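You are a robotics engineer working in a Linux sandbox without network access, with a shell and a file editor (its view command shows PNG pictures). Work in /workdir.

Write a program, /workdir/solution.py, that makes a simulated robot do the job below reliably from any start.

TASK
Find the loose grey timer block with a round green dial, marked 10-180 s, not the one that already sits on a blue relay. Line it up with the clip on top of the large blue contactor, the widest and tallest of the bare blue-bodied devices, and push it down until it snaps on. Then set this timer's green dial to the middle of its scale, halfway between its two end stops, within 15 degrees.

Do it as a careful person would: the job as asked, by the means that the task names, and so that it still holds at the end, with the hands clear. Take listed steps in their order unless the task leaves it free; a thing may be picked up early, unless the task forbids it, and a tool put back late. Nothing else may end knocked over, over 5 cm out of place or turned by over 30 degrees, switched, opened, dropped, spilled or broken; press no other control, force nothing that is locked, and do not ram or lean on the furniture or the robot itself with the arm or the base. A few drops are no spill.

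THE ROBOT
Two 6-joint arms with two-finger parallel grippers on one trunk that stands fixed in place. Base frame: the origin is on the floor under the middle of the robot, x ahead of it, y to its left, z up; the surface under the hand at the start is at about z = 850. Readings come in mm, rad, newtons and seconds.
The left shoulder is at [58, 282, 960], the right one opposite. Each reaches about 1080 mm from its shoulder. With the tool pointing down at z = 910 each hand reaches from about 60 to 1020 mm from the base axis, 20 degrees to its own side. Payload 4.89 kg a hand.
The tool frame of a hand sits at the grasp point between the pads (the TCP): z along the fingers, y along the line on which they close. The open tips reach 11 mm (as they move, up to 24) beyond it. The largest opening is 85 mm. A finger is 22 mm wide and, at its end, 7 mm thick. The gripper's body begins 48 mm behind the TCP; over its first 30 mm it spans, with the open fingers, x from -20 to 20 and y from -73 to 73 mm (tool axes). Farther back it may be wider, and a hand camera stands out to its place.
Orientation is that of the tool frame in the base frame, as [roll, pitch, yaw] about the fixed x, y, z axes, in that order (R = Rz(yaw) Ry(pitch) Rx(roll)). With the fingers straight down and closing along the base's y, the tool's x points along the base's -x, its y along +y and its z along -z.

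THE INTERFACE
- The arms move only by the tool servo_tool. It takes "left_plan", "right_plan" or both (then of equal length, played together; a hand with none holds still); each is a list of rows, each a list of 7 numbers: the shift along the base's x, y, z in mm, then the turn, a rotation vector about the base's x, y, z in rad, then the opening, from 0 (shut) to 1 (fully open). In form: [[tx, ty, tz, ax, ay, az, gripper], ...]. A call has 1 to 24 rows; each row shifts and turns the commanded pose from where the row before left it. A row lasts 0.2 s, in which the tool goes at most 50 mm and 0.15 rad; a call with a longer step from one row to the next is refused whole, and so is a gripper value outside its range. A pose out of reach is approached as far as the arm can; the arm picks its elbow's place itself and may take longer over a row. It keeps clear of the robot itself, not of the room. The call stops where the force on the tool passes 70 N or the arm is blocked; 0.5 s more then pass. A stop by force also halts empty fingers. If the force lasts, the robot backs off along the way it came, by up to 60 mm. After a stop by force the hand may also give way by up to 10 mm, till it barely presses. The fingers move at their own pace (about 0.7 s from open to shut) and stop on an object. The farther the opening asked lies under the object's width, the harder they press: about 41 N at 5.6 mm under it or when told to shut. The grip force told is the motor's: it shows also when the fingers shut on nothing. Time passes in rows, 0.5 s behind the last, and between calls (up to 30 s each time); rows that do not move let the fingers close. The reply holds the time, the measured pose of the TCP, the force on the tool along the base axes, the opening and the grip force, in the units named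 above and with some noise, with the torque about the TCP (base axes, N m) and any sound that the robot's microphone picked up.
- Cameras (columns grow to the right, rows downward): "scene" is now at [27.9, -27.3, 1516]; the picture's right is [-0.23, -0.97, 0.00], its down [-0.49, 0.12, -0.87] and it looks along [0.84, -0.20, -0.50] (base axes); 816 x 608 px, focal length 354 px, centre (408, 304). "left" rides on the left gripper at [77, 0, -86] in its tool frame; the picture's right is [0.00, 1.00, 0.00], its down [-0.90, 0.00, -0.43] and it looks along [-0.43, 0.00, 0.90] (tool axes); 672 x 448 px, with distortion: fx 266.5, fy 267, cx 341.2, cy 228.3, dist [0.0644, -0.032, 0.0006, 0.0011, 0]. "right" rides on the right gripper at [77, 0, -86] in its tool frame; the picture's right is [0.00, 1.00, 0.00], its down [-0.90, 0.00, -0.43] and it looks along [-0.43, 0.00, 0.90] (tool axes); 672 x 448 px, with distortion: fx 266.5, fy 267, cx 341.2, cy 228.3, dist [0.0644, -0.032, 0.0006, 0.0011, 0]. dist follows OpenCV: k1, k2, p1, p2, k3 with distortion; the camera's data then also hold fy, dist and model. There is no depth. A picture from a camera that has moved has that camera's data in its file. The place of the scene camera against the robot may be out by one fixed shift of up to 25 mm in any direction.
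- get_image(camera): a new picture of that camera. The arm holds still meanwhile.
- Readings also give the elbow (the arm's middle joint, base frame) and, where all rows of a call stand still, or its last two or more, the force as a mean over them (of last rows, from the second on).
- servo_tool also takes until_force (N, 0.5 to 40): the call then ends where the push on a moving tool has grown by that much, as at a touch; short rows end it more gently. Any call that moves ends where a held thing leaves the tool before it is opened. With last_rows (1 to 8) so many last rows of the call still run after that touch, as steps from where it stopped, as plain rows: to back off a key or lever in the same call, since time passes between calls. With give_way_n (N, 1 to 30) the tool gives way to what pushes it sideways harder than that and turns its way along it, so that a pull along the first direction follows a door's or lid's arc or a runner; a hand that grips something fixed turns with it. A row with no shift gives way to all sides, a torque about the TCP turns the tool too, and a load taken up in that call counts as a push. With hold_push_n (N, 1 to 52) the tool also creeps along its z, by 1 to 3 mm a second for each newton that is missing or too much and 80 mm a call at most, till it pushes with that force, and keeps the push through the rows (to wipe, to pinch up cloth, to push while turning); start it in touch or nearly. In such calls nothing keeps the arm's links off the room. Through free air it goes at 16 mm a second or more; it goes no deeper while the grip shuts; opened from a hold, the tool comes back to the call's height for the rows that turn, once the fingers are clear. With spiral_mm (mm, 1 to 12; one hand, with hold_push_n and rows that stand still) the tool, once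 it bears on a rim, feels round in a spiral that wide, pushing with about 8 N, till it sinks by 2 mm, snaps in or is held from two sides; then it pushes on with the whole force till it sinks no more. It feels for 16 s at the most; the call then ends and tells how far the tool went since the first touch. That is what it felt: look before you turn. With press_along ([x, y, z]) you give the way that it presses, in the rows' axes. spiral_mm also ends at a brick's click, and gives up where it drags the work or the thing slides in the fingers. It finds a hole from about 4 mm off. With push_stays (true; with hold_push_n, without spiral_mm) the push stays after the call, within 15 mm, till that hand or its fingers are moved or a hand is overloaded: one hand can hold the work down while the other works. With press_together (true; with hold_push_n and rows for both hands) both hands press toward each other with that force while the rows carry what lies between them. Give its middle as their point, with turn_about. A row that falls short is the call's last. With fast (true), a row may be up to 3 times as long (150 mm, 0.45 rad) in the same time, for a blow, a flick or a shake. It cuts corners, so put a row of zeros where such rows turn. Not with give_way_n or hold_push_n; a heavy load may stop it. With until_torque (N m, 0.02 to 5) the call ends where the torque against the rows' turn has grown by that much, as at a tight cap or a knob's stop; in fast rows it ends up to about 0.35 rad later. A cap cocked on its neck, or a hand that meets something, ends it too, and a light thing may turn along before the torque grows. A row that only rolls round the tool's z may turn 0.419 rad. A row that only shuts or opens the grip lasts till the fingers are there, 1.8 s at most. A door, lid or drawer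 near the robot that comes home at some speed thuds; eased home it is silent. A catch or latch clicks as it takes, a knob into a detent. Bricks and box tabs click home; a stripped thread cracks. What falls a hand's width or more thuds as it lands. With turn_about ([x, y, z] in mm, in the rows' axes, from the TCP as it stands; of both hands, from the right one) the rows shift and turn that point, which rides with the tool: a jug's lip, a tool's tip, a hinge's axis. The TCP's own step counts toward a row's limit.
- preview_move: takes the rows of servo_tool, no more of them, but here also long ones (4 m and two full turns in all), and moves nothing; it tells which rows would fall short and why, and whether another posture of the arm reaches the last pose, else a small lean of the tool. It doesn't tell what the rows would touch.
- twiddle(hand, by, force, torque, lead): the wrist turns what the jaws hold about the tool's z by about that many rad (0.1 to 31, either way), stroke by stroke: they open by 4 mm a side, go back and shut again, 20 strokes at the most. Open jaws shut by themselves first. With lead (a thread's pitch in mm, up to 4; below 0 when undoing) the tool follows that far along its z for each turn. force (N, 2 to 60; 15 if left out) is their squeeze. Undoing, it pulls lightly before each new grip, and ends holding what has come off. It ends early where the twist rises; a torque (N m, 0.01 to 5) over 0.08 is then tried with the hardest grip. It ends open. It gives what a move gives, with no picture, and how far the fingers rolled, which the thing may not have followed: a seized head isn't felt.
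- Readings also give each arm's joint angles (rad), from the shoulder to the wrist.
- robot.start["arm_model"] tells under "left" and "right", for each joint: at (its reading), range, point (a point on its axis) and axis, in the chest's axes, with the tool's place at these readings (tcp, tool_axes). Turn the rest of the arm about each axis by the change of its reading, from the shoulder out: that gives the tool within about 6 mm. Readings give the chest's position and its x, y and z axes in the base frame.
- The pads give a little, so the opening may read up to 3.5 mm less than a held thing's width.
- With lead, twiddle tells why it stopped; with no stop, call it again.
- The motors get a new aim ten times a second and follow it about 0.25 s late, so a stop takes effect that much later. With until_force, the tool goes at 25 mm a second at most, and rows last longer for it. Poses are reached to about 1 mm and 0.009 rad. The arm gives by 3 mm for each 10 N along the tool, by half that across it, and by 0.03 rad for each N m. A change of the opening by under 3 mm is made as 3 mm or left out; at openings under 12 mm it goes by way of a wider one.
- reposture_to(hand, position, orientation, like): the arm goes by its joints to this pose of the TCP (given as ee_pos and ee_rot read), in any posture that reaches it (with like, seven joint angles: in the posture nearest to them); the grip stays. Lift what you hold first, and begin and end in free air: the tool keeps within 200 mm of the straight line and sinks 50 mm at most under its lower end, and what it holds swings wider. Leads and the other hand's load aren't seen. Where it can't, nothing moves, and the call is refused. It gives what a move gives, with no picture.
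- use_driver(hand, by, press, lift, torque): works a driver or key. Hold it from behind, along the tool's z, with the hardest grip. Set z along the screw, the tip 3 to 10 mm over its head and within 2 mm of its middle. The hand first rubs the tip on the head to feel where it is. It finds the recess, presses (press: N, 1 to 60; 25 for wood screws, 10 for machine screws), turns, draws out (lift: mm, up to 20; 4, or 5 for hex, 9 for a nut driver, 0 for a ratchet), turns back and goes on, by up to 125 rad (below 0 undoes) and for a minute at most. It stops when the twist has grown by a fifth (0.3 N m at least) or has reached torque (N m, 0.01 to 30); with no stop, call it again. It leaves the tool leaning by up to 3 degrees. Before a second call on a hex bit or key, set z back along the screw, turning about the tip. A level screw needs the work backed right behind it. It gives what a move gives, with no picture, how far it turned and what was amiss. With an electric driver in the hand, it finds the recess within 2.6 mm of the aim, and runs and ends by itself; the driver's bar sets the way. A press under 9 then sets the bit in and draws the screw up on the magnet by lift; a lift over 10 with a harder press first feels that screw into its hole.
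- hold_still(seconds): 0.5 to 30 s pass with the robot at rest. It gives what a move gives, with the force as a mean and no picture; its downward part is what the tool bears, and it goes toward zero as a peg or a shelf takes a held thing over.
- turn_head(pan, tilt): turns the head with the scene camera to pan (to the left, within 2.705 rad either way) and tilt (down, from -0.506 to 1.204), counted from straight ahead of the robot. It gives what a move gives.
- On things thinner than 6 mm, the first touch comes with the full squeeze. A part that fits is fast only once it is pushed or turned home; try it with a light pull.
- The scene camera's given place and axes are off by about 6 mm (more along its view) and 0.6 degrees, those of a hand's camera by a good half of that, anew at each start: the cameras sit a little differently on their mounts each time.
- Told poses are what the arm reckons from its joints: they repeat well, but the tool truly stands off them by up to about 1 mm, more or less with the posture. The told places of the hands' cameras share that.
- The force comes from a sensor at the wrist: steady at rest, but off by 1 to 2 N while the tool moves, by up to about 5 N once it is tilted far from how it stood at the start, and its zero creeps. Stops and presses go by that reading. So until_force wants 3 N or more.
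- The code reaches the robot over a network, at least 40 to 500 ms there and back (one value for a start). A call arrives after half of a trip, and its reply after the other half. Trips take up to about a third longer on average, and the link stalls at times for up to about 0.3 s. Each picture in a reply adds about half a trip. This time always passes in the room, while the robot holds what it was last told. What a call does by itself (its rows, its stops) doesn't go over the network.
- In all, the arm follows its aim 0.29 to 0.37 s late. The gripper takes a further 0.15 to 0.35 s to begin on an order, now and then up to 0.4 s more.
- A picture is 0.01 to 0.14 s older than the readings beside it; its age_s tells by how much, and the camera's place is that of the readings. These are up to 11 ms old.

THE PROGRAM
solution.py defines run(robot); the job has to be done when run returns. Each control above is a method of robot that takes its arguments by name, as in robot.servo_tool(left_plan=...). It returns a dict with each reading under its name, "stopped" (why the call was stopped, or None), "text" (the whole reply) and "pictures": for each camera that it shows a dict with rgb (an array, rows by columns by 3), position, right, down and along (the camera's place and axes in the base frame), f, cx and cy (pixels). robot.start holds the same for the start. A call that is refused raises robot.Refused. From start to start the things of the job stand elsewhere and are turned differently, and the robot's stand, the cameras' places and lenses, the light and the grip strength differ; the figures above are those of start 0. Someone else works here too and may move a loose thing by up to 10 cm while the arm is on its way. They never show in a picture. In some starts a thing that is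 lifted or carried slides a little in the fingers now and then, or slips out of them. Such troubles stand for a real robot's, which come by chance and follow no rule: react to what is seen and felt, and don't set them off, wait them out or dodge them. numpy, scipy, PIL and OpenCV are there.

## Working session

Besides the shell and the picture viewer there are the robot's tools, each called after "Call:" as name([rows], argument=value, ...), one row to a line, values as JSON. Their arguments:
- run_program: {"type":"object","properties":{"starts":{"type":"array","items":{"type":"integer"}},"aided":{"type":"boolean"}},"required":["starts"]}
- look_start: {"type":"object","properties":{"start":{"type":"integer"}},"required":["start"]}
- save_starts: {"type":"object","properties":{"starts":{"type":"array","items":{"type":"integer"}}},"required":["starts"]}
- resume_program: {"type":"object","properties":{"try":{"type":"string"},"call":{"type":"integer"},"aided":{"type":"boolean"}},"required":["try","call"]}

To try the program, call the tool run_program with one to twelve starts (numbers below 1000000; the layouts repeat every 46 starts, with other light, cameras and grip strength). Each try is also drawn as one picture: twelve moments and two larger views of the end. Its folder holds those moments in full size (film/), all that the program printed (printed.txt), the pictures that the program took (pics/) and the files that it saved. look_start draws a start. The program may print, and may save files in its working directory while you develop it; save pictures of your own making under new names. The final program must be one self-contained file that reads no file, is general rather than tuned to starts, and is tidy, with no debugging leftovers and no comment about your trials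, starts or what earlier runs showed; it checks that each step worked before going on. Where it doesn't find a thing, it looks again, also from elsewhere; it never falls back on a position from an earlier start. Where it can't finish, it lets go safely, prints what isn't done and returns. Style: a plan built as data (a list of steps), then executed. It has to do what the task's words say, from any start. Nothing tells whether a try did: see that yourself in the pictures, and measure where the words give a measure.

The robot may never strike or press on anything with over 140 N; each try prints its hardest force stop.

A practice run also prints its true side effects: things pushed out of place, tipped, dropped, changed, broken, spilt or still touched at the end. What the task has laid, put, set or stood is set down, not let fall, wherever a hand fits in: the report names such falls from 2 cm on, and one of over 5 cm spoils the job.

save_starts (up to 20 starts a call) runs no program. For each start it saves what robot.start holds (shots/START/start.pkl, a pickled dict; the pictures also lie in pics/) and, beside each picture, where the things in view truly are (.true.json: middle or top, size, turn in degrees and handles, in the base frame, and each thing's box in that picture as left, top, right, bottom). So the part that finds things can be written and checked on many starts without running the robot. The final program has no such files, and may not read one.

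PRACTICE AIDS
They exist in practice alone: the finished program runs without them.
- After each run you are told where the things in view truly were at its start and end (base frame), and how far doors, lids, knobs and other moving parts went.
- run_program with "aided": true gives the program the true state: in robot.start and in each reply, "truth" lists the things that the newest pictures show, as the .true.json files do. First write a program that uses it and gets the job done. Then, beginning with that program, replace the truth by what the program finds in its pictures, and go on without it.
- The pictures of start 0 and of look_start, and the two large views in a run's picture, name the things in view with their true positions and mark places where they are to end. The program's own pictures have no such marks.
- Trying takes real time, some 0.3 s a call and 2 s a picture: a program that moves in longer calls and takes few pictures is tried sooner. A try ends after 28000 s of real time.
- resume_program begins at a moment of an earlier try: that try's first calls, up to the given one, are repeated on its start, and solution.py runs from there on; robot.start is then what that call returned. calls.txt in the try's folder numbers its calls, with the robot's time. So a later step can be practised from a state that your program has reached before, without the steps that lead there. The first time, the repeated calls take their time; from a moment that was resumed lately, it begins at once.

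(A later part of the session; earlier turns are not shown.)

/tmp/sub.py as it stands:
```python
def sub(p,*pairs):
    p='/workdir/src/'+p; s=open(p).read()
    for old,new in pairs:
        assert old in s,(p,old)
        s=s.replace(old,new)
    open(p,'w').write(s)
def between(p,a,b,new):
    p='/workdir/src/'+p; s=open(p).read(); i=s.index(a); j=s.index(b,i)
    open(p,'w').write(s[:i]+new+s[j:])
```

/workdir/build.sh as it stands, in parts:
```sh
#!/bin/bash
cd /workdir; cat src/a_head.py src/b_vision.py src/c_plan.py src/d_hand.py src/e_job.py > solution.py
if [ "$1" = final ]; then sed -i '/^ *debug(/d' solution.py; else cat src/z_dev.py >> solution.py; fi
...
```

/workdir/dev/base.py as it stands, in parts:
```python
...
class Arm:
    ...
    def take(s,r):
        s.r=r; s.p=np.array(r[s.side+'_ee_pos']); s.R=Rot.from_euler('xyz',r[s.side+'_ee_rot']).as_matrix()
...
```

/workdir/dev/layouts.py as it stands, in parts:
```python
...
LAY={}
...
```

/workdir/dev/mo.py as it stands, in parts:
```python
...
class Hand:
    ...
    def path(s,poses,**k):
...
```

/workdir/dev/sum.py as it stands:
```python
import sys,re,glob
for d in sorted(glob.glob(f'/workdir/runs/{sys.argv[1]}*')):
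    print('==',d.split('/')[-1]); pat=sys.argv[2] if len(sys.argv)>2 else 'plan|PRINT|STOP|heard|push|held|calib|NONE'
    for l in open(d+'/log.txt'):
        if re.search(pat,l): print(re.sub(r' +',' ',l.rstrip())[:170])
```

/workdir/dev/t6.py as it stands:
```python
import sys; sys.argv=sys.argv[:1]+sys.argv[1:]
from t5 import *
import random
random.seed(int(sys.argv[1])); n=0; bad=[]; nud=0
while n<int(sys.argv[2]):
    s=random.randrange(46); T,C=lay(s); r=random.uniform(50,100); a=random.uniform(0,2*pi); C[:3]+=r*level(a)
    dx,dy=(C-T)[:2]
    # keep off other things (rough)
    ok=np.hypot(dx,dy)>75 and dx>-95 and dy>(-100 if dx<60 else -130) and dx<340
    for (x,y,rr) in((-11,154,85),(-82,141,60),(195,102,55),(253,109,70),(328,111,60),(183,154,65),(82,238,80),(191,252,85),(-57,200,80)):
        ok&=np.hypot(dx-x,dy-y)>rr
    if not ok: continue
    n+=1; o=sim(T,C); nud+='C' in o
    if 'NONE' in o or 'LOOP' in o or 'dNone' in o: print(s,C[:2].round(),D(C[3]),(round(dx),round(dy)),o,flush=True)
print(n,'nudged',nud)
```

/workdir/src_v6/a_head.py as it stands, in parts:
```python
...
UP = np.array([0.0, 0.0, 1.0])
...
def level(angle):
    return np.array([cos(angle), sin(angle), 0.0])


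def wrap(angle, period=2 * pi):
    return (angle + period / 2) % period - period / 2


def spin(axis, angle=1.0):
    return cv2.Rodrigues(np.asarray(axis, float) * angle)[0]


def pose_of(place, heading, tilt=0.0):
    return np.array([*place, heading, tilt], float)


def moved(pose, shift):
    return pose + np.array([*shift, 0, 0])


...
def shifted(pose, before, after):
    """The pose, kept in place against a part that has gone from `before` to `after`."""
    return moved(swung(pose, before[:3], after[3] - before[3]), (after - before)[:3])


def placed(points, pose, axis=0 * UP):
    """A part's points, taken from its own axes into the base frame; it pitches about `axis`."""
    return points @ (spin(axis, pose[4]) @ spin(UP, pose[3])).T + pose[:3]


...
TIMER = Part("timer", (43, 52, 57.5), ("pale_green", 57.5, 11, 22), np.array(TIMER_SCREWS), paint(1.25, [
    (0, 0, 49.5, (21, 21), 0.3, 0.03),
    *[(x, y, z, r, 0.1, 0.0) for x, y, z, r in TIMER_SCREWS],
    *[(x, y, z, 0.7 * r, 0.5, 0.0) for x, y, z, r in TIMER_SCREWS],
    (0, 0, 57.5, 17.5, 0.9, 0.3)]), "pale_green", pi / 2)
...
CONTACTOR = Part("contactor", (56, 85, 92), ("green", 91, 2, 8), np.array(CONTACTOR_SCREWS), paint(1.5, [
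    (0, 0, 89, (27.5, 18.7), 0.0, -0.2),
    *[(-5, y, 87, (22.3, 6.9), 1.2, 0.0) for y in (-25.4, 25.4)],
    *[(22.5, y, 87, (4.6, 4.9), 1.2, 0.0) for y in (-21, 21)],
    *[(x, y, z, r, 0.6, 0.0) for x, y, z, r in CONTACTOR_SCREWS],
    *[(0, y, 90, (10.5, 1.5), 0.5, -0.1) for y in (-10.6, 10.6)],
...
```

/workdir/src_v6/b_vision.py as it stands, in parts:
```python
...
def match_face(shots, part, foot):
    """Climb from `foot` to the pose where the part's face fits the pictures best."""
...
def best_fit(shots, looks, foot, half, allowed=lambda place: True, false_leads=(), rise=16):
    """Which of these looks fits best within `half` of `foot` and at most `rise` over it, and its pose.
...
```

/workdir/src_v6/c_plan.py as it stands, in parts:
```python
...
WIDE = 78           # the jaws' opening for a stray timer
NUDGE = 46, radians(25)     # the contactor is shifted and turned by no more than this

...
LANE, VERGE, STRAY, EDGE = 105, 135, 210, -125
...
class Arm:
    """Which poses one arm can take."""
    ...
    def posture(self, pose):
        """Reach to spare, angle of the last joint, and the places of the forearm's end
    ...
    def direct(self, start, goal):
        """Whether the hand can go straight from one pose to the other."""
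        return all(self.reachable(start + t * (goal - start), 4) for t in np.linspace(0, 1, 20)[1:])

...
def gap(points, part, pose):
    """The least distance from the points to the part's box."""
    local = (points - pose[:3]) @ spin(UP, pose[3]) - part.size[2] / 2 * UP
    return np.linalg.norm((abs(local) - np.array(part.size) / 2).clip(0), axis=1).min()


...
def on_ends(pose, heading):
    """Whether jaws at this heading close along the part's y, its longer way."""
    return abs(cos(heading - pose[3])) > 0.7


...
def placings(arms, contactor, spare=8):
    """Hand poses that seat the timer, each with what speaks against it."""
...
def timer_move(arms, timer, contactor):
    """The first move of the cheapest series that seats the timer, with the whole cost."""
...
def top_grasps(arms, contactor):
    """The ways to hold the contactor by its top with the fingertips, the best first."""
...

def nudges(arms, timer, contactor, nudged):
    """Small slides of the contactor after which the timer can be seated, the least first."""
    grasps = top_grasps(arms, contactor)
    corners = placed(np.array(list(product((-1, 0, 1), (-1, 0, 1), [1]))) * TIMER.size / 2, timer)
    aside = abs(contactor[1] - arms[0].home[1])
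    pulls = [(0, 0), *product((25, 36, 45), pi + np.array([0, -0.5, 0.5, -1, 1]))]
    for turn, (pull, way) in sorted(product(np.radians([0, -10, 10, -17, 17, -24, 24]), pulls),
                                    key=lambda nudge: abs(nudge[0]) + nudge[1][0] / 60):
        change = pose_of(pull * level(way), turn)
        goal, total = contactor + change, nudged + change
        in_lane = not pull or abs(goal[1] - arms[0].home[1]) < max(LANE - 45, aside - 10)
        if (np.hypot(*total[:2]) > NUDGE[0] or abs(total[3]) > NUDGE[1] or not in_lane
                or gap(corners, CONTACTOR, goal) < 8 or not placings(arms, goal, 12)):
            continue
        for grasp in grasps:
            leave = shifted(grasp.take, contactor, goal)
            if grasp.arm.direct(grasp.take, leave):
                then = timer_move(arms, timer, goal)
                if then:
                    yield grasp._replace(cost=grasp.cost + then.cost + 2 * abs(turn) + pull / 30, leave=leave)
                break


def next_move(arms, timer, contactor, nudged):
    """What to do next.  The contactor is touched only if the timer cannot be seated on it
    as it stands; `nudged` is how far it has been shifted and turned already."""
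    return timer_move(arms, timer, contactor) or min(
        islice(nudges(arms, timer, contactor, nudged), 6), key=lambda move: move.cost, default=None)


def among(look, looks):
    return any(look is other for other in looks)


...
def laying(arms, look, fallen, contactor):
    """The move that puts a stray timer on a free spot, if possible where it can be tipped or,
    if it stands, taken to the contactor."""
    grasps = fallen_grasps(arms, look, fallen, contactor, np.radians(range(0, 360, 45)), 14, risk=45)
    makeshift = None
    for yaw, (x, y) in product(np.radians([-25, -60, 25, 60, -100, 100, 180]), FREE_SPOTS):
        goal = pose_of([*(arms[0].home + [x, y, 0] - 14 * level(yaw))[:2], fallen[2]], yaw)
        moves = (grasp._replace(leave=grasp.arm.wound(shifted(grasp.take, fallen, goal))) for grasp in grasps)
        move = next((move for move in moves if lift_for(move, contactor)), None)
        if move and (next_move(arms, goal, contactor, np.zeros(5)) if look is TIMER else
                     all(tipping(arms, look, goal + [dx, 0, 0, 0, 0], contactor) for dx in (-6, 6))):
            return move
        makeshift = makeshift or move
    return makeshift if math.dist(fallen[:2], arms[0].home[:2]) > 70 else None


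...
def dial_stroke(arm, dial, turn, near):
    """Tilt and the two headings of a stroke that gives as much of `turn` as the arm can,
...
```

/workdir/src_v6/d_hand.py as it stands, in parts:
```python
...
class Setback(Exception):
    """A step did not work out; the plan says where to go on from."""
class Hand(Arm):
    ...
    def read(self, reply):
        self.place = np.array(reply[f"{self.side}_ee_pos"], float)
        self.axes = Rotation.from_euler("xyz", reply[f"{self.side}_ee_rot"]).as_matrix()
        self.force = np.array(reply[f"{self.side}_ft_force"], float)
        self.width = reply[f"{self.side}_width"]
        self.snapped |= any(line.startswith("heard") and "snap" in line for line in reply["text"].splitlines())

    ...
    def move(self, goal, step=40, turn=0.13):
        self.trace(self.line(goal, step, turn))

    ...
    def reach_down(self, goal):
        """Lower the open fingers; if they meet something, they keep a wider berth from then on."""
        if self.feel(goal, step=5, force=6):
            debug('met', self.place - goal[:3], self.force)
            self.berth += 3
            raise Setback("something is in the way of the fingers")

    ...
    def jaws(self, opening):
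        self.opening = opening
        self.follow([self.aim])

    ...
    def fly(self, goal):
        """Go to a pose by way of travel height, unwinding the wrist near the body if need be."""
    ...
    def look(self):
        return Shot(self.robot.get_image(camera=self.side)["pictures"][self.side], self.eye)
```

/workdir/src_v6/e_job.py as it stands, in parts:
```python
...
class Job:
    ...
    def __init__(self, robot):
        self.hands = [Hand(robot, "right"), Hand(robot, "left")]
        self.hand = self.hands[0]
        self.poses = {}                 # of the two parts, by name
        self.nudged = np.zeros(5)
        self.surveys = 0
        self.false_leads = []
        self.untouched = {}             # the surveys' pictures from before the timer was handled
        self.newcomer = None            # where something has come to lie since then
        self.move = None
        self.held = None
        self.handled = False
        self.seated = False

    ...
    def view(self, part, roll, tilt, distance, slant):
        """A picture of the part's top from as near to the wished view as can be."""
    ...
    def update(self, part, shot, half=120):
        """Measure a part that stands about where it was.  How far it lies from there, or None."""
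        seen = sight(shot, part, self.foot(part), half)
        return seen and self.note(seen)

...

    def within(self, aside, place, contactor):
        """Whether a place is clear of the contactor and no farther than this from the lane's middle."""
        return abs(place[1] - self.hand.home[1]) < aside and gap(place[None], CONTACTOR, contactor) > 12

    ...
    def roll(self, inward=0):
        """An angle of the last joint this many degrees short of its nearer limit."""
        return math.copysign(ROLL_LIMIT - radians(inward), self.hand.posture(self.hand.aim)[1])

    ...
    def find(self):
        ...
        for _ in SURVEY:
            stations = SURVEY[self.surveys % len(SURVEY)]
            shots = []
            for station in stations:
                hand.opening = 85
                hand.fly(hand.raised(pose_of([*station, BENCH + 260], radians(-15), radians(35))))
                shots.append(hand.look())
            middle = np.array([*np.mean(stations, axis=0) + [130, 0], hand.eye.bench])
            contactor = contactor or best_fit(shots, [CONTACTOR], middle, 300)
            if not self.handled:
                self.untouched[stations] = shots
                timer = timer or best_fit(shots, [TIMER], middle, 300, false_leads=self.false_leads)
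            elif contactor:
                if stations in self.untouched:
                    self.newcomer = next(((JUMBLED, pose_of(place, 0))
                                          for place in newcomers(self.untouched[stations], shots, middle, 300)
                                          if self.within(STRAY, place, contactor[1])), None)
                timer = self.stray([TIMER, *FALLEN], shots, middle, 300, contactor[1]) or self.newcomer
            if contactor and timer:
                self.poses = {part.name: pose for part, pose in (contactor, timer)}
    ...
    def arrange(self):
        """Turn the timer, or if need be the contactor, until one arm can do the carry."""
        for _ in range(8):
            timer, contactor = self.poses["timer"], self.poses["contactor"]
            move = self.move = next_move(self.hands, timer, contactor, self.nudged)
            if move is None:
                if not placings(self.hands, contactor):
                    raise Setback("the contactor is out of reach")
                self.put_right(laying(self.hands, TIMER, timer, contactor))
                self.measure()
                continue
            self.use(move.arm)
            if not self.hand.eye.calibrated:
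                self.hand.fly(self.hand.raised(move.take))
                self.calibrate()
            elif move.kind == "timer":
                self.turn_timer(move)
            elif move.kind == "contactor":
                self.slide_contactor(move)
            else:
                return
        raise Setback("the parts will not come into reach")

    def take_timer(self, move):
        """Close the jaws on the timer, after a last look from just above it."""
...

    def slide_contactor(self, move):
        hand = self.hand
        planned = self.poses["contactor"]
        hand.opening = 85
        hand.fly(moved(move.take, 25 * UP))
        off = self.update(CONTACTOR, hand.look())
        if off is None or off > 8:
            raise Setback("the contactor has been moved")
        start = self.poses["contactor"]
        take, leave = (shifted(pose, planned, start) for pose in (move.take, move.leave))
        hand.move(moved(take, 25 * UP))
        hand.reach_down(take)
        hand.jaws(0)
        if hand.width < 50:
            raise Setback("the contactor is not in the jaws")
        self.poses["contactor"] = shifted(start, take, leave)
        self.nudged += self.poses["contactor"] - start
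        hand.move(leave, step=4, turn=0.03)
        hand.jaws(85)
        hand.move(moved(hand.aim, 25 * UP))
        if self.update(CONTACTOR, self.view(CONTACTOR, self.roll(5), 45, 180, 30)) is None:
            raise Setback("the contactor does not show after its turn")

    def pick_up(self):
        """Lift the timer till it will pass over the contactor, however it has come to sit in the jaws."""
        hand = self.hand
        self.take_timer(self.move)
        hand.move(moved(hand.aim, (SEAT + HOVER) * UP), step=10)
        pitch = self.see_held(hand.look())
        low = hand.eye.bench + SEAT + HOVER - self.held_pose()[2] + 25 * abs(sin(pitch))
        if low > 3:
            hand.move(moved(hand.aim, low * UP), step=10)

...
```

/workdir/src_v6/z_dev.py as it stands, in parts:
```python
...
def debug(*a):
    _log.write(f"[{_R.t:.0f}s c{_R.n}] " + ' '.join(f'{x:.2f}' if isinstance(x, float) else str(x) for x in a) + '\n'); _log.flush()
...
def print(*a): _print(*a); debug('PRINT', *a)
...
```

```bash
cd /workdir; cat > /tmp/e.py <<'E'
exec(open('/tmp/sub.py').read())
sub('c_plan.py',("NUDGE = 46, radians(25)     # the contactor is shifted and turned by no more than this",
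 "LEEWAY = 46, radians(26)    # a contactor that is slid ends no farther than this from where it first stood"))
between('c_plan.py','def nudges(','def among(','''def displaced(contactor, origin):
    return math.dist(contactor[:2], origin[:2]) > LEEWAY[0] or abs(wrap(contactor[3] - origin[3])) > LEEWAY[1]


def nudges(arms, timer, contactor, origin):
    """Slides of the contactor after which the timer can be seated, the least first.
    They end near `origin`, where it first stood."""
    grasps = top_grasps(arms, contactor)
    corners = placed(np.array(list(product((-1, 0, 1), (-1, 0, 1), [1]))) * TIMER.size / 2, timer)
    middle = arms[0].home[1]
    places = [origin[:2] + pull * level(way)[:2] for pull, way in product((25, 35, 43), pi / 6 * np.arange(12))]
    places = [place for place in places if abs(place[1] - middle) < max(LANE - 45, abs(origin[1] - middle) - 10)]
    places += list(np.linspace(contactor[:2], origin[:2], 1 + int(math.dist(contactor[:2], origin[:2]) / 12)))
    turns = wrap(origin[3] - contactor[3]) + np.radians([0, -10, 10, -16, 16, -22, 22])
    for turn, place in sorted(product(turns, places),
                              key=lambda nudge: abs(nudge[0]) + math.dist(nudge[1], contactor[:2]) / 60):
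        goal = pose_of([*place, contactor[2]], contactor[3] + turn)
        if (displaced(goal, origin) or not placings(arms, goal, 12)
                or min(gap(corners, CONTACTOR, pose) for pose in np.linspace(contactor, goal, 5)[1:]) < 8):
            continue
        for grasp in grasps:
            leave = shifted(grasp.take, contactor, goal)
            if grasp.arm.direct(grasp.take, leave):
                then = timer_move(arms, timer, goal)
                if then:
                    effort = 2 * abs(turn) + math.dist(place, contactor[:2]) / 30
                    yield grasp._replace(cost=grasp.cost + then.cost + effort, leave=leave)
                break


def best_nudge(*scene):
    return min(islice(nudges(*scene), 6), key=lambda move: move.cost, default=None)


''')
sub('c_plan.py',("(next_move(arms, goal, contactor, np.zeros(5)) if look is TIMER else\n","(timer_move(arms, goal, contactor) or best_nudge(arms, goal, contactor, contactor) if look is TIMER else\n"))
E
python3 /tmp/e.py; grep -n "best_nudge\|next_move" src/*.py
cat > dev/t5.py <<'E'
import sys,time; sys.path.insert(0,'/workdir/dev')
from layouts import LAY
exec(''.join(open('/workdir/src/%s.py'%n).read() for n in('a_head','b_vision','c_plan')))
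D=lambda a:round(math.degrees(wrap(a)))
def mkarms(T):
    A=[Arm('right'),Arm('left')]
    for a in A: a.home=T[:3].copy()
    return A
def sim(T,C,A=None,O=None):
    o=''; T=T.copy(); C=C.copy(); A=A or mkarms(T); O=C.copy() if O is None else O
    for i in range(6):
        m=timer_move(A,T,C) or best_nudge(A,T,C,O)
        if m is None: return o+' NONE'
        P=C if m.kind=='contactor' else T
        o+=f' {"C" if m.kind=="contactor" else ""}{m.arm.side[0]}{"XY"[int(on_ends(P,m.take[3]))]}{D(m.take[4])} {D(m.take[3])}>{D(m.leave[3])}'
        if m.kind=='seat':
            st=dial_stroke(m.arm,C[:3]+139.5*UP,pi/2,m.leave[3])
            return o+f' m{m.arm.posture(m.leave)[0]:.0f} d{st and D(st[2]-st[1])}'
        d=m.leave[3]-m.take[3]; new=m.leave[:3]+spin(UP,d)@(P[:3]-m.take[:3])
        if P is C: o+=f'({np.linalg.norm(new-C[:3]):.0f}mm a{D(wrap(m.take[3]-C[3],pi/2))})'
        P[:3]=new; P[3]+=d; o+=','
    return o+' LOOP'
def lay(s):
    c,y,d=LAY[s]; return pose_of([d[0],d[1],850],-pi/2),pose_of([c[0],c[1],850],radians(y))
if __name__=='__main__':
  for s in map(int,sys.argv[1:] or LAY):
    o=sim(*lay(s))
    if 'C' in o or 'NONE' in o or 'LOOP' in o or 'None' in o: print(f'{s}:'+o)
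E
time python3 dev/t5.py
```

```text
src/c_plan.py:278:def best_nudge(*scene):
src/c_plan.py:339:        if move and (timer_move(arms, goal, contactor) or best_nudge(arms, goal, contactor, contactor) if look is TIMER else
src/e_job.py:221:            move = self.move = next_move(self.hands, timer, contactor, self.nudged)
src/z_dev.py:41:_nm = next_move
src/z_dev.py:42:def next_move(*a):
5: ClX35 13>3(0mm a0), rX55 0>3 m140 d50
10: ClY52 -29>-29(35mm a0), rX15 -180>60, rX45 60>61 m22 d38
17: CrX58 57>35(0mm a-15), rY15 90>120, rX58 30>50 m24 d28
20: CrX35 3>-7(0mm a0), rX25 0>-7 m38 d42
40: CrX35 37>37(35mm a0), rY15 90>125, rX35 35>37 m23 d36
43: CrX52 -11>-1(0mm a0), rX55 0>-1 m21 d12
44: ClX52 -70>-60(0mm a0), rY45 90>25, lX45 -65>-60 m13 d36
real	0m25.133s
user	0m24.835s
sys	0m0.132s
```

```bash
cd /workdir; cat > /tmp/e.py <<'E'
exec(open('/tmp/sub.py').read())
sub('c_plan.py',
("def best_nudge(*scene):\n    return min(islice(nudges(*scene), 6), key=lambda move: move.cost, default=None)\n",
'''def best_nudge(*scene):
    return min(islice(nudges(*scene), 6), key=lambda move: move.cost, default=None)


def next_move(arms, timer, contactor, origin):
    """What to do next.  The contactor is touched only if the timer cannot be seated on it as it stands."""
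    return timer_move(arms, timer, contactor) or best_nudge(arms, timer, contactor, origin)
'''),
("(timer_move(arms, goal, contactor) or best_nudge(arms, goal, contactor, contactor) if look is TIMER else\n","(next_move(arms, goal, contactor, contactor) if look is TIMER else\n"))
sub('e_job.py',
("        self.nudged = np.zeros(5)\n","        self.first_sight = None         # the pictures that first showed the contactor, and its place in them\n"),
("""            contactor = contactor or best_fit(shots, [CONTACTOR], middle, 300)
""","""            contactor = contactor or best_fit(shots, [CONTACTOR], middle, 300)
            if contactor and not self.first_sight:
                self.first_sight = shots, contactor[1][:3]
"""),
("""    def within(self, aside""",'''    def origin(self):
        """Where the contactor first stood."""
        shots, foot = self.first_sight
        return match_face(shots, CONTACTOR, foot)[1]

    def within(self, aside'''),
("next_move(self.hands, timer, contactor, self.nudged)","next_move(self.hands, timer, contactor, self.origin())"),
("""                self.slide_contactor(move)
""","""                self.slide_contactor(move)
                scene = self.hands, timer, self.poses["contactor"], self.origin()
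                back = displaced(*scene[2:]) and best_nudge(*scene)
                if back and back.arm is self.hand:
                    self.slide_contactor(back)
"""))
between('e_job.py','    def slide_contactor','    def pick_up','''    def slide_contactor(self, move):
        """Slide the contactor by its top, with a look on the way, since it may shift in the fingertips."""
        hand = self.hand
        planned = self.poses["contactor"]
        goal = shifted(planned, move.take, move.leave)
        hand.opening = 85
        hand.fly(moved(move.take, 25 * UP))
        off = self.update(CONTACTOR, hand.look())
        if off is None or off > 8:
            raise Setback("the contactor has been moved")
        take = shifted(move.take, planned, self.poses["contactor"])
        hand.move(moved(take, 25 * UP))
        hand.reach_down(take)
        hand.jaws(0)
        debug('cgrip', hand.width, hand.place - take[:3])
        if hand.width < 50:
            raise Setback("the contactor is not in the jaws")
        for share in (0.6, 1):
            now = self.poses["contactor"]
            self.poses["contactor"] = now + share * (goal - now)
            hand.move(shifted(hand.aim, now, self.poses["contactor"]), step=4, turn=0.03)
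            if share < 1:
                self.update(CONTACTOR, hand.look(), 40)
        hand.jaws(85)
        hand.move(moved(hand.aim, 25 * UP))
        if self.update(CONTACTOR, self.view(CONTACTOR, self.roll(5), 45, 180, 30)) is None:
            raise Setback("the contactor does not show after its turn")

''')
E
python3 /tmp/e.py; ./build.sh; python3 dev/sum.py 038_start200 'plan|PRINT|STOP|truth|see contactor|met' | head -20
```

```text
1581 solution.py
== 038_start200
[9s c4] truth pneum [880, -70, 875] y-90 t0 large [966, -117, 896] y3 t0 dial -90 catch -0
[20s c9] truth pneum [880, -70, 875] y-90 t0 large [1050, -128, 896] y4 t0 dial -90 catch -0
[51s c33] see contactor [1049.5 -128.1 850.6] y3.9 off 0.2
[51s c33] plan contactor right tilt 35 19>36
[69s c40] see contactor [1050.3 -128.2 850.6] y4.0 off 0.8
[74s c43] PRINT Could not bring them within one arm's reach: the contactor is not in the jaws.
[96s c54] truth pneum [880, -70, 875] y-90 t0 large [1052, -127, 896] y6 t0 dial -90 catch -0
[111s c63] see contactor [1051.4 -126.9 850.6] y6.3 off 0.9
[111s c63] plan contactor right tilt 35 16>33
[129s c70] see contactor [1052.2 -126.9 850.6] y6.3 off 0.7
[144s c80] truth pneum [880, -70, 875] y-90 t0 large [1053, -128, 896] y23 t0 dial -90 catch -0
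[144s c80] see contactor [1053.1 -128.7 850.6] y23.5 off 2.1
[144s c80] plan seat right tilt 50 90>23
[161s c89] truth pneum [882, -70, 992] y-91 t0 large [1053, -128, 896] y23 t0 dial -90 catch -0
[164s c91] truth pneum [971, -165, 989] y-156 t5 large [1053, -128, 896] y23 t0 dial -90 catch -0
[164s c91] see contactor [1053.4 -128.1 850.6] y23.5 off 0.7
[176s c97] STOP stopped in row 6 (right hand): it sank and bears again, or is held from two sides; the com [1048.4 -130.1 994. ]
[180s c101] truth pneum [1053, -127, 965] y-157 t0 large [1053, -128, 896] y23 t0 dial -90 catch -0
[199s c115] truth pneum [1054, -128, 965] y-157 t0 large [1054, -129, 896] y23 t0 dial -56.3 catch -0
```

Call:
run_program(starts=[200,201], aided=true)

```text
start 200: the program ran to its end; ended at 219 s after 134 calls; force stops 0; side effects: none; picture: runs/045_start200/film.png
truly, at the start (base frame, mm): large contactor middle [966.0, -117.0, 896.0], turned 3.0 degrees; 10-180 s delay dial middle [880.0, -70.0, 903.0], turned to -90.0 degrees (shut -135.0, open 135.0); level timer mode dial middle [799.0, 188.0, 915.0], turned to -0.0 degrees (shut -135.0, open 135.0); level timer range dial middle [812.0, 189.0, 915.0], turned to -0.0 degrees (shut -135.0, open 135.0); level timer time dial middle [825.0, 189.0, 917.0], turned to -0.0 degrees (shut -135.0, open 135.0); phase monitor middle [823.0, 163.0, 890.0], turned -90.0 degrees; level timer middle [815.0, 186.0, 882.0], turned -88.0 degrees; time relay middle [823.0, 142.0, 890.0], turned -90.0 degrees; float switch middle [810.0, 243.0, 871.0], turned -112.0 degrees; float switch lead middle [844.0, 215.0, 899.0]; time relay middle [824.0, 119.0, 890.0], turned -90.0 degrees; float middle [805.0, 246.0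, 865.0], slid to 5.0 (shut 0.0, open 8.0); current dial middle [869.0, 100.0, 926.0], turned to 0.0 degrees (shut -135.0, open 135.0); push-button contact block middle [798.0, 71.0, 863.0], turned -87.0 degrees; starter stop button middle [869.0, 86.0, 922.0], slid to 4.0 (shut 0.0, open 4.0); contact block catch middle [778.0, 347.0, 858.0], turned to -0.0 degrees (shut 0.0, open 16.0)
truly, at the end (base frame, mm): large contactor middle [1008.0, -124.0, 896.0], turned 18.0 degrees; 10-180 s delay dial middle [1007.0, -123.0, 993.0], turned to 0.0 degrees (shut -135.0, open 135.0); pneumatic timer middle [1007.0, -123.0, 965.0], turned -161.0 degrees; timer release catch middle [1001.0, -103.0, 959.0], turned to -0.0 degrees (shut 0.0, open 16.0); terminal screwdriver middle [865.0, -215.0, 865.0], turned -2.0 degrees; power relay middle [1075.0, 32.0, 863.0], turned -92.0 degrees; starter start button middle [870.0, 70.0, 926.0], slid to 0.0 (shut 0.0, open 4.0); starter stop button middle [869.0, 86.0, 922.0], slid to 4.0 (shut 0.0, open 4.0); dimmer module middle [1133.0, 39.0, 862.0], turned -94.0 degrees; latching relay middle [1063.0, 84.0, 861.0], turned -87.0 degrees; contactor tester probe lid middle [1091.0, -392.0, 999.0], turned to -0.0 degrees (shut 0.0, open 130.0); current dial middle [869.0, 100.0, 926.0], turned to 0.0 degrees (shut -135.0, open 135.0); motor starter middle [869.0, 84.0, 887.0], turned -89.0 degrees; green box middle [860.0, -350.0, 888.0], turned -90.0 degrees; contact carrier middle [964.0, 168.0, 924.0], slid to -0.0 (shut 0.0, open 4.0); sealed relay middle [1158.0, 89.0, 860.0], turned -75.0 degrees
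truly, parts that move: 10-180 s delay dial turns from -135 (shut) to 135 (open) degrees: -90 at the start, -90.1 to 0 on the way, 0 at the end; level timer mode dial turns from -135 (shut) to 135 (open) degrees: -0 at the start, -0 to -0 on the way, -0 at the end; level timer range dial turns from -135 (shut) to 135 (open) degrees: -0 at the start, -0 to -0 on the way, -0 at the end; level timer time dial turns from -135 (shut) to 135 (open) degrees: -0 at the start, -0 to -0 on the way, -0 at the end; float slides from 0 (shut) to 8 (open) mm: 5 at the start, 5 to 5 on the way, 5 at the end; current dial turns from -135 (shut) to 135 (open) degrees: 0 at the start, 0 to 0 on the way, 0 at the end; starter stop button slides from 0 (shut) to 4 (open) mm: 4 at the start, 4 to 4 on the way, 4 at the end; contact block catch turns from 0 (shut) to 16 (open) degrees: -0 at the start, -0 to -0 on the way, -0 at the end
Could not bring them within one arm's reach: stopped in row 4 (right hand): the held thing left the tool; the commanded pose is now the measured one.
The timer is on the contactor and its dial is at mid-scale.

start 201: the program ran to its end; ended at 387 s after 247 calls; force stops 0; side effects: none; picture: runs/045_start201/film.png
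truly, at the start (base frame, mm): large contactor middle [1038.0, -56.0, 896.0], turned 162.0 degrees; 10-180 s delay dial middle [830.0, -70.0, 903.0], turned to -90.0 degrees (shut -135.0, open 135.0); level timer mode dial middle [749.0, 188.0, 915.0], turned to -0.0 degrees (shut -135.0, open 135.0); level timer range dial middle [762.0, 189.0, 915.0], turned to -0.0 degrees (shut -135.0, open 135.0); level timer time dial middle [775.0, 189.0, 917.0], turned to -0.0 degrees (shut -135.0, open 135.0); contact block plunger middle [748.0, 333.0, 887.0], slid to -0.0 (shut 0.0, open 3.0); float switch lead middle [794.0, 215.0, 899.0]; float switch middle [760.0, 243.0, 871.0], turned -112.0 degrees; level timer middle [765.0, 186.0, 882.0], turned -88.0 degrees; phase monitor middle [773.0, 163.0, 890.0], turned -90.0 degrees; float middle [755.0, 246.0, 865.0], slid to 5.0 (shut 0.0, open 8.0); label flap middle [813.0, 307.0, 912.0], turned to -0.0 degrees (shut 0.0, open 100.0); time relay middle [773.0, 142.0, 890.0], turned -90.0 degrees; auxiliary contact block middle [748.0, 346.0, 869.0], turned -91.0 degrees; contact block catch middle [728.0, 347.0, 858.0], turned to -0.0 degrees (shut 0.0, open 16.0); contact block plunger middle [749.0, 386.0, 887.0], slid to -0.0 (shut 0.0, open 3.0)
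truly, at the end (base frame, mm): large contactor middle [1038.0, -55.0, 896.0], turned 177.0 degrees; 10-180 s delay dial middle [1038.0, -57.0, 993.0], turned to -0.6 degrees (shut -135.0, open 135.0); pneumatic timer middle [1038.0, -57.0, 965.0], turned -3.0 degrees; timer release catch middle [1037.0, -78.0, 959.0], turned to -0.0 degrees (shut 0.0, open 16.0); power relay middle [1025.0, 32.0, 863.0], turned -92.0 degrees; dimmer module middle [1083.0, 39.0, 862.0], turned -94.0 degrees; latching relay middle [1013.0, 84.0, 861.0], turned -87.0 degrees; sealed relay middle [1108.0, 89.0, 860.0], turned -75.0 degrees; power module middle [1158.0, 41.0, 860.0], turned -80.0 degrees; solid-state relay middle [1056.0, 130.0, 861.0], turned -89.0 degrees; contactor test plunger middle [1020.0, 188.0, 938.0], slid to -0.0 (shut 0.0, open 4.0); flat-pin relay socket middle [1166.0, 97.0, 864.0], turned -85.0 degrees; four-pole contactor middle [1021.0, 182.0, 896.0], turned -90.0 degrees; contactor test plunger middle [1126.0, 189.0, 938.0], slid to -0.0 (shut 0.0, open 4.0); flat-pin relay socket middle [1163.0, 133.0, 864.0], turned -87.0 degrees; control relay middle [912.0, 168.0, 889.0], turned -89.0 degrees
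truly, parts that move: 10-180 s delay dial turns from -135 (shut) to 135 (open) degrees: -90 at the start, -90 to -0.6 on the way, -0.6 at the end; level timer mode dial turns from -135 (shut) to 135 (open) degrees: -0 at the start, -0 to -0 on the way, -0 at the end; level timer range dial turns from -135 (shut) to 135 (open) degrees: -0 at the start, -0 to -0 on the way, -0 at the end; level timer time dial turns from -135 (shut) to 135 (open) degrees: -0 at the start, -0 to -0 on the way, -0 at the end; contact block plunger slides from 0 (shut) to 3 (open) mm: -0 at the start, -0 to -0 on the way, -0 at the end; float slides from 0 (shut) to 8 (open) mm: 5 at the start, 5 to 5 on the way, 5 at the end; label flap turns from 0 (shut) to 100 (open) degrees: -0 at the start, -0 to -0 on the way, -0 at the end; contact block catch turns from 0 (shut) to 16 (open) degrees: -0 at the start, -0 to -0 on the way, -0 at the end
The timer is on the contactor and its dial is at mid-scale.
```

```bash
cd /workdir; python3 dev/sum.py 045_ 'plan|PRINT|STOP|truth|see contactor|met|cgrip' | sed 's/pneum.*large/large/' | awk '!/dial -[0-8]/' | head -70
```

```text
== 045_start200
[9s c4] truth large [966, -117, 896] y3 t0 dial -90 catch -0
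[17s c9] truth large [1023, -130, 896] y4 t0 dial -90 catch -0
[22s c13] truth large [1053, -137, 896] y3 t0 dial -90 catch -0
[47s c33] see contactor [1053.2 -136.9 850.1] y3.3 off 0.2
[47s c33] plan contactor right tilt 35 18>34
[66s c40] see contactor [1053.4 -136.7 850.1] y3.3 off 0.2
[71s c43] cgrip 68.50 [-0.7 1. 1.4]
[73s c44] STOP stopped in row 4 (right hand): the held thing left the tool; the commanded pose is now the [1033.1 -134.9 962.2]
[73s c44] PRINT Could not bring them within one arm's reach: stopped in row 4 (right hand): the held thing left the tool; the commanded pose is now the measured one.
[96s c55] truth large [1046, -132, 896] y10 t0 dial -90 catch -0
[108s c64] see contactor [1046.3 -131.4 850.1] y9.8 off 0.8
[108s c64] plan contactor right tilt 35 20>29
[126s c71] see contactor [1046.4 -131.5 850.1] y9.8 off 0.1
[132s c74] cgrip 67.50 [0.4 1.4 0. ]
[134s c76] truth large [1022, -127, 896] y15 t0 dial -90 catch -0
[134s c76] see contactor [1021.7 -126.6 850.1] y15.2 off 0.4
[142s c83] truth large [1006, -124, 896] y19 t0 dial -90 catch -0
[142s c83] see contactor [1005.7 -123.7 850.1] y19.0 off 0.3
[142s c83] plan seat right tilt 35 90>19
[159s c92] truth large [1006, -124, 896] y19 t0 dial -90 catch -0
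[163s c94] truth large [1006, -124, 896] y19 t0 dial -90 catch -0
[163s c94] see contactor [1005.7 -123.5 850.1] y19.0 off 0.2
[174s c100] STOP stopped in row 6 (right hand): it sank and bears again, or is held from two sides; the com [1002.8 -124.4 992.7]
[178s c104] truth large [1006, -124, 896] y19 t0 dial -90 catch -0
[216s c132] truth large [1008, -124, 896] y18 t0 dial 0 catch -0
[219s c134] PRINT The timer is on the contactor and its dial is at mid-scale.
== 045_start201
[9s c4] truth large [1038, -56, 896] y162 t0 dial -90 catch -0
[54s c33] see contactor [1037.7 -58.6 850.3] y162.3 off 0.5
[54s c33] plan contactor right tilt 58 342>358
[60s c37] see contactor [1037.7 -58.3 850.3] y162.3 off 0.3
[67s c40] cgrip 66.10 [-0.2 1. 0.4]
[69s c42] truth large [1039, -55, 896] y172 t0 dial -90 catch -0
[69s c42] see contactor [1038.4 -57.6 850.3] y171.6 off 1.2
[79s c49] truth large [1038, -56, 896] y178 t0 dial -90 catch -0
[79s c49] see contactor [1038.5 -59.1 850.3] y178.1 off 1.1
[79s c49] plan timer left tilt 25 270>325
[120s c71] plan timer left tilt 25 270>325
[143s c84] truth large [1038, -56, 896] y178 t0 dial -90 catch -0
[143s c84] plan seat right tilt 50 324>358
[167s c94] truth large [1038, -56, 896] y178 t0 dial -90 catch -0
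[170s c96] truth large [1038, -56, 896] y178 t0 dial -90 catch -0
[170s c96] see contactor [1038.6 -59.1 850.3] y178.1 off 1.8
[185s c105] truth large [1038, -56, 896] y178 t0 dial -90 catch -0
[386s c247] PRINT The timer is on the contactor and its dial is at mid-scale.
```

```bash
cd /workdir; sed -i 's/T,C=lay(s); r=random.uniform(50,100)/T,C=lay(s); O=C.copy(); r=random.uniform(45,95)/; s/o=sim(T,C);/o=sim(T,C,O=O);/' dev/t6.py; sed -i "s/if 'NONE' in o or 'LOOP' in o or 'dNone' in o: print(s,C\[:2\].round()/if 'NONE' in o or 'LOOP' in o or 'dNone' in o or 'C' in o: print(s,O[:2],C[:2].round()/" dev/t6.py; cd dev; (timeout 550 python3 t6.py 1 150 > /tmp/a1 &  timeout 550 python3 t6.py 2 150 > /tmp/a2; wait); cat /tmp/a1 /tmp/a2 | cut -c1-130
```

```text
13 [1023.  -82.] [1072.  -73.] 89 (242, -3)  CrX52 -1>-1(12mm a0), rX55 0>-1 m14 d6
20 [ 966. -132.] [1012. -125.] 93 (132, -5)  CrX35 3>-7(8mm a0), rX35 0>-7 m32 d32
35 [1075. -164.] [1149. -110.] 124 (269, 10)  NONE
40 [1034.  -44.] [1094. -117.] -53 (314, -97)  NONE
19 [1037.  -72.] [1095.  -82.] -97 (215, -62)  CrX58 -7>-7(44mm a0), rX58 0>-7 m15 d8
25 [1019. -159.] [1012. -222.] 0 (132, -102)  CrY35 15>31(25mm a15), rY35 90>16 m52 d54
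42 [981. -80.] [1051.  -99.] -124 (271, -29)  CrX58 -24>-14(33mm a10), rX55 0>-24 m22 d26
35 [1075. -164.] [1128. -181.] 124 (248, -61)  CrX52 34>24(31mm a0), rY15 90>95, lY45 -85>-65, rX58 25>24 m22 d20
16 [ 966. -117.] [1010. -133.] 3 (130, -63)  CrY35 -2>-18(16mm a-5), lX35 0>25, rX58 25>77 m24 d56
32 [1014. -106.] [1106. -126.] -47 (276, -56)  CrX58 28>28(54mm a-15), rY15 90>120, rX55 30>43 m31 d32
40 [1034.  -44.] [1029. -110.] -53 (249, -90)  CrX35 37>27(38mm a0), rY15 90>120, rX55 30>27 m68 d32
19 [1037.  -72.] [1080.  -50.] -97 (200, -30)  CrX58 -7>-7(36mm a0), rX58 0>-7 m16 d8
13 [1023.  -82.] [1071.  -49.] 89 (241, 21)  CrX52 -1>-1(24mm a0), rX55 0>-1 m16 d8
13 [1023.  -82.] [1098.  -63.] 89 (268, 7)  NONE
25 [1019. -159.] [1060. -184.] 0 (180, -64)  CrY35 15>31(12mm a15), rY45 90>16 m44 d42
22 [963.  -7.] [907. -22.] -31 (77, -2)  CrX35 59>59(14mm a0), lX15 0>45, rX25 45>59 m31 d60
20 [ 966. -132.] [ 980. -184.] 93 (100, -64)  CrX35 -2>-12(14mm a-5), rX25 0>-7 m41 d44
20 [ 966. -132.] [ 951. -190.] 93 (71, -70)  CrX35 -2>-12(22mm a-5), rX25 0>-7 m52 d48
43 [1032.  -32.] [1081. -108.] -101 (251, -88)  CrX58 -11>-11(59mm a0), rX58 0>-11 m27 d16
41 [911. -72.] [1002.  -86.] -173 (222, -16)  CrY35 2>-8(50mm a-5), rX15 -180>30, rX55 30>87 m19 d58
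41 [911. -72.] [ 993. -111.] -173 (213, -41)  CrY35 2>-8(48mm a-5), rX15 -180>90, rX45 90>87 m15 d62
42 [981. -80.] [1050.  -41.] -124 (270, 29)  ClX58 -34>-34(48mm a0), rX15 -180>115, lX45 -65>-34 m15 d28
43 [1032.  -32.] [1075.  -84.] -101 (245, -64)  CrX58 -11>-11(44mm a0), rX58 0>-11 m27 d16
43 [1032.  -32.] [1088.   16.] -101 (258, 36)  ClX58 -36>-36(85mm a-25), rX58 0>-11 m20 d20
40 [1034.  -44.] [1044.  -96.] -53 (264, -76)  CrX35 37>27(35mm a0), rY15 90>120, rX55 30>27 m68 d32
25 [1019. -159.] [1067. -228.] 0 (187, -108)  CrY35 10>26(48mm a10), rY35 90>16 m26 d46
10 [1041.  -77.] [1107.  -58.] 151 (327, 12)  NONE
33 [929. -65.] [ 971. -101.] 14 (141, 19)  CrY35 19>29(14mm a5), rY25 90>24 m36 d62
35 [1075. -164.] [1115.  -93.] 124 (235, 27)  CrX58 34>34(49mm a0), rY15 90>95, lY45 -85>-60, rX58 30>34 m24 d24
41 [911. -72.] [993. -74.] -173 (213, -4)  CrY35 2>-8(39mm a-5), rX15 -180>30, rX55 30>87 m19 d58
150 nudged 26
19 [1037.  -72.] [1051.  -16.] -97 (171, 4)  CrX58 -7>-7(40mm a0), rX58 0>-7 m31 d40
32 [1014. -106.] [1085. -107.] -47 (255, -37)  CrX52 43>43(28mm a0), rY15 90>120, rX58 30>43 m28 d28
43 [1032.  -32.] [1105.  -34.] -101 (275, -14)  NONE
15 [1016.   16.] [1078.  -16.] -92 (198, 4)  NONE
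42 [981. -80.] [1053. -133.] -124 (273, -63)  CrX58 -29>-29(53mm a5), rX55 0>-34 m20 d34
0 [978. -62.] [1040.  -45.] -8 (210, 25)  CrY52 -8>-8(26mm a0), lY25 -90>-35, rY50 -35>-8 m25 d20
40 [1034.  -44.] [1083.  -72.] -53 (303, -52)  NONE
13 [1023.  -82.] [1102.  -70.] 89 (272, 0)  NONE
42 [981. -80.] [1047.  -62.] -124 (267, 8)  ClX58 -34>-44(27mm a0), rY45 90>46 m26 d28
26 [ 993. -104.] [1040. -183.] -91 (210, -63)  CrX35 -1>-1(49mm a0), rX35 0>-1 m35 d32
43 [1032.  -32.] [1101.    8.] -101 (271, 28)  NONE
9 [1039.  -44.] [1108.  -66.] -149 (278, -46)  NONE
27 [945. -78.] [895. -83.] -44 (65, 37)  CrX35 46>46(73mm a0), rX15 0>-100, rX35 80>46 m51 d58
25 [1019. -159.] [963. -90.] 0 (83, 30)  CrY35 0>0(47mm a0), rY15 90>95, lY45 -85>-35, rY35 -35>0 m41 d36
25 [1019. -159.] [ 978. -200.] 0 (98, -80)  CrX52 85>69(14mm a-5), rX15 0>-65, lX45 -65>-85, rX45 95>74 m26 d62
19 [1037.  -72.] [1084.  -20.] -97 (204, 0)  NONE
33 [929. -65.] [986. -80.] 14 (156, 40)  CrY35 19>29(15mm a5), rY35 90>24 m58 d60
40 [1034.  -44.] [1026.   11.] -53 (246, 31)  CrX58 37>47(22mm a0), lY50 -90>-43 m23 d32
20 [ 966. -132.] [ 967. -214.] 93 (87, -94)  CrX35 -2>-12(39mm a-5), rX25 0>-7 m52 d48
9 [1039.  -44.] [1058.   16.] -149 (228, 36)  CrY52 31>31(40mm a0), rY50 90>31 m15 d20
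13 [1023.  -82.] [1062.  -34.] 89 (232, 36)  CrX52 -1>-1(20mm a0), rX55 0>-1 m15 d8
41 [911. -72.] [ 954. -125.] -173 (174, -55)  CrY35 2>-8(27mm a-5), rX15 -180>90, rX45 90>87 m33 d68
43 [1032.  -32.] [1.074e+03 1.000e+00] -101 (244, 21)  ClX52 -6>4(53mm a5), rX55 0>-1 m21 d12
2 [1017.  -77.] [1096.  -78.] 85 (216, 42)  CrX58 -5>-5(47mm a0), rX55 0>-5 m23 d10
19 [1037.  -72.] [1093.  -18.] -97 (213, 2)  NONE
150 nudged 17
```

```bash
cd /workdir; cat > /tmp/e.py <<'E'
exec(open('/tmp/sub.py').read())
between('c_plan.py','def best_nudge(','def among(','''def next_move(arms, timer, contactor, origin, mend=False):
    """What to do next.  The contactor is touched only if the timer cannot be seated on it
    as it stands, or to `mend` a slide that has left it too far from its origin."""
    def nudge():
        return min(islice(nudges(arms, timer, contactor, origin), 6), key=lambda move: move.cost, default=None)

    return mend and displaced(contactor, origin) and nudge() or timer_move(arms, timer, contactor) or nudge()


''')
sub('c_plan.py',("abs(wrap(contactor[3] - origin[3])) > LEEWAY[1]","abs(wrap(contactor[3] - origin[3], pi)) > LEEWAY[1]"),
("turns = wrap(origin[3] - contactor[3]) +","turns = wrap(origin[3] - contactor[3], pi) +"))
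sub('e_job.py',
("""                scene = self.hands, timer, self.poses["contactor"], self.origin()
                back = displaced(*scene[2:]) and best_nudge(*scene)
                if back and back.arm is self.hand:
                    self.slide_contactor(back)
""",""),
("next_move(self.hands, timer, contactor, self.origin())","next_move(self.hands, timer, contactor, self.origin(), 0 < self.slides < 5)"),
("        self.surveys = 0\n","        self.slides = 0\n        self.surveys = 0\n"),
("""        hand.jaws(0)
        debug('cgrip'""","""        hand.jaws(0)
        self.slides += 1
        debug('cgrip'"""),
("            if contactor and not self.first_sight:\n","            if contactor and (not self.first_sight or math.dist(contactor[1][:3], self.first_sight[1]) > 120):\n"))
E
python3 /tmp/e.py; ./build.sh; awk 'length>120' src/[a-e]*.py
```

```text
1579 solution.py
        debug('fallen', move and (move.arm.side, move.take[:3], np.degrees(move.take[3:]), move.leave[:3], np.degrees(move.leave[3:])))
                debug('turned', hand.place - swung(grip, dial, end - start)[:3], hand.force, _R.last[hand.side + '_ft_torque'][2])
```

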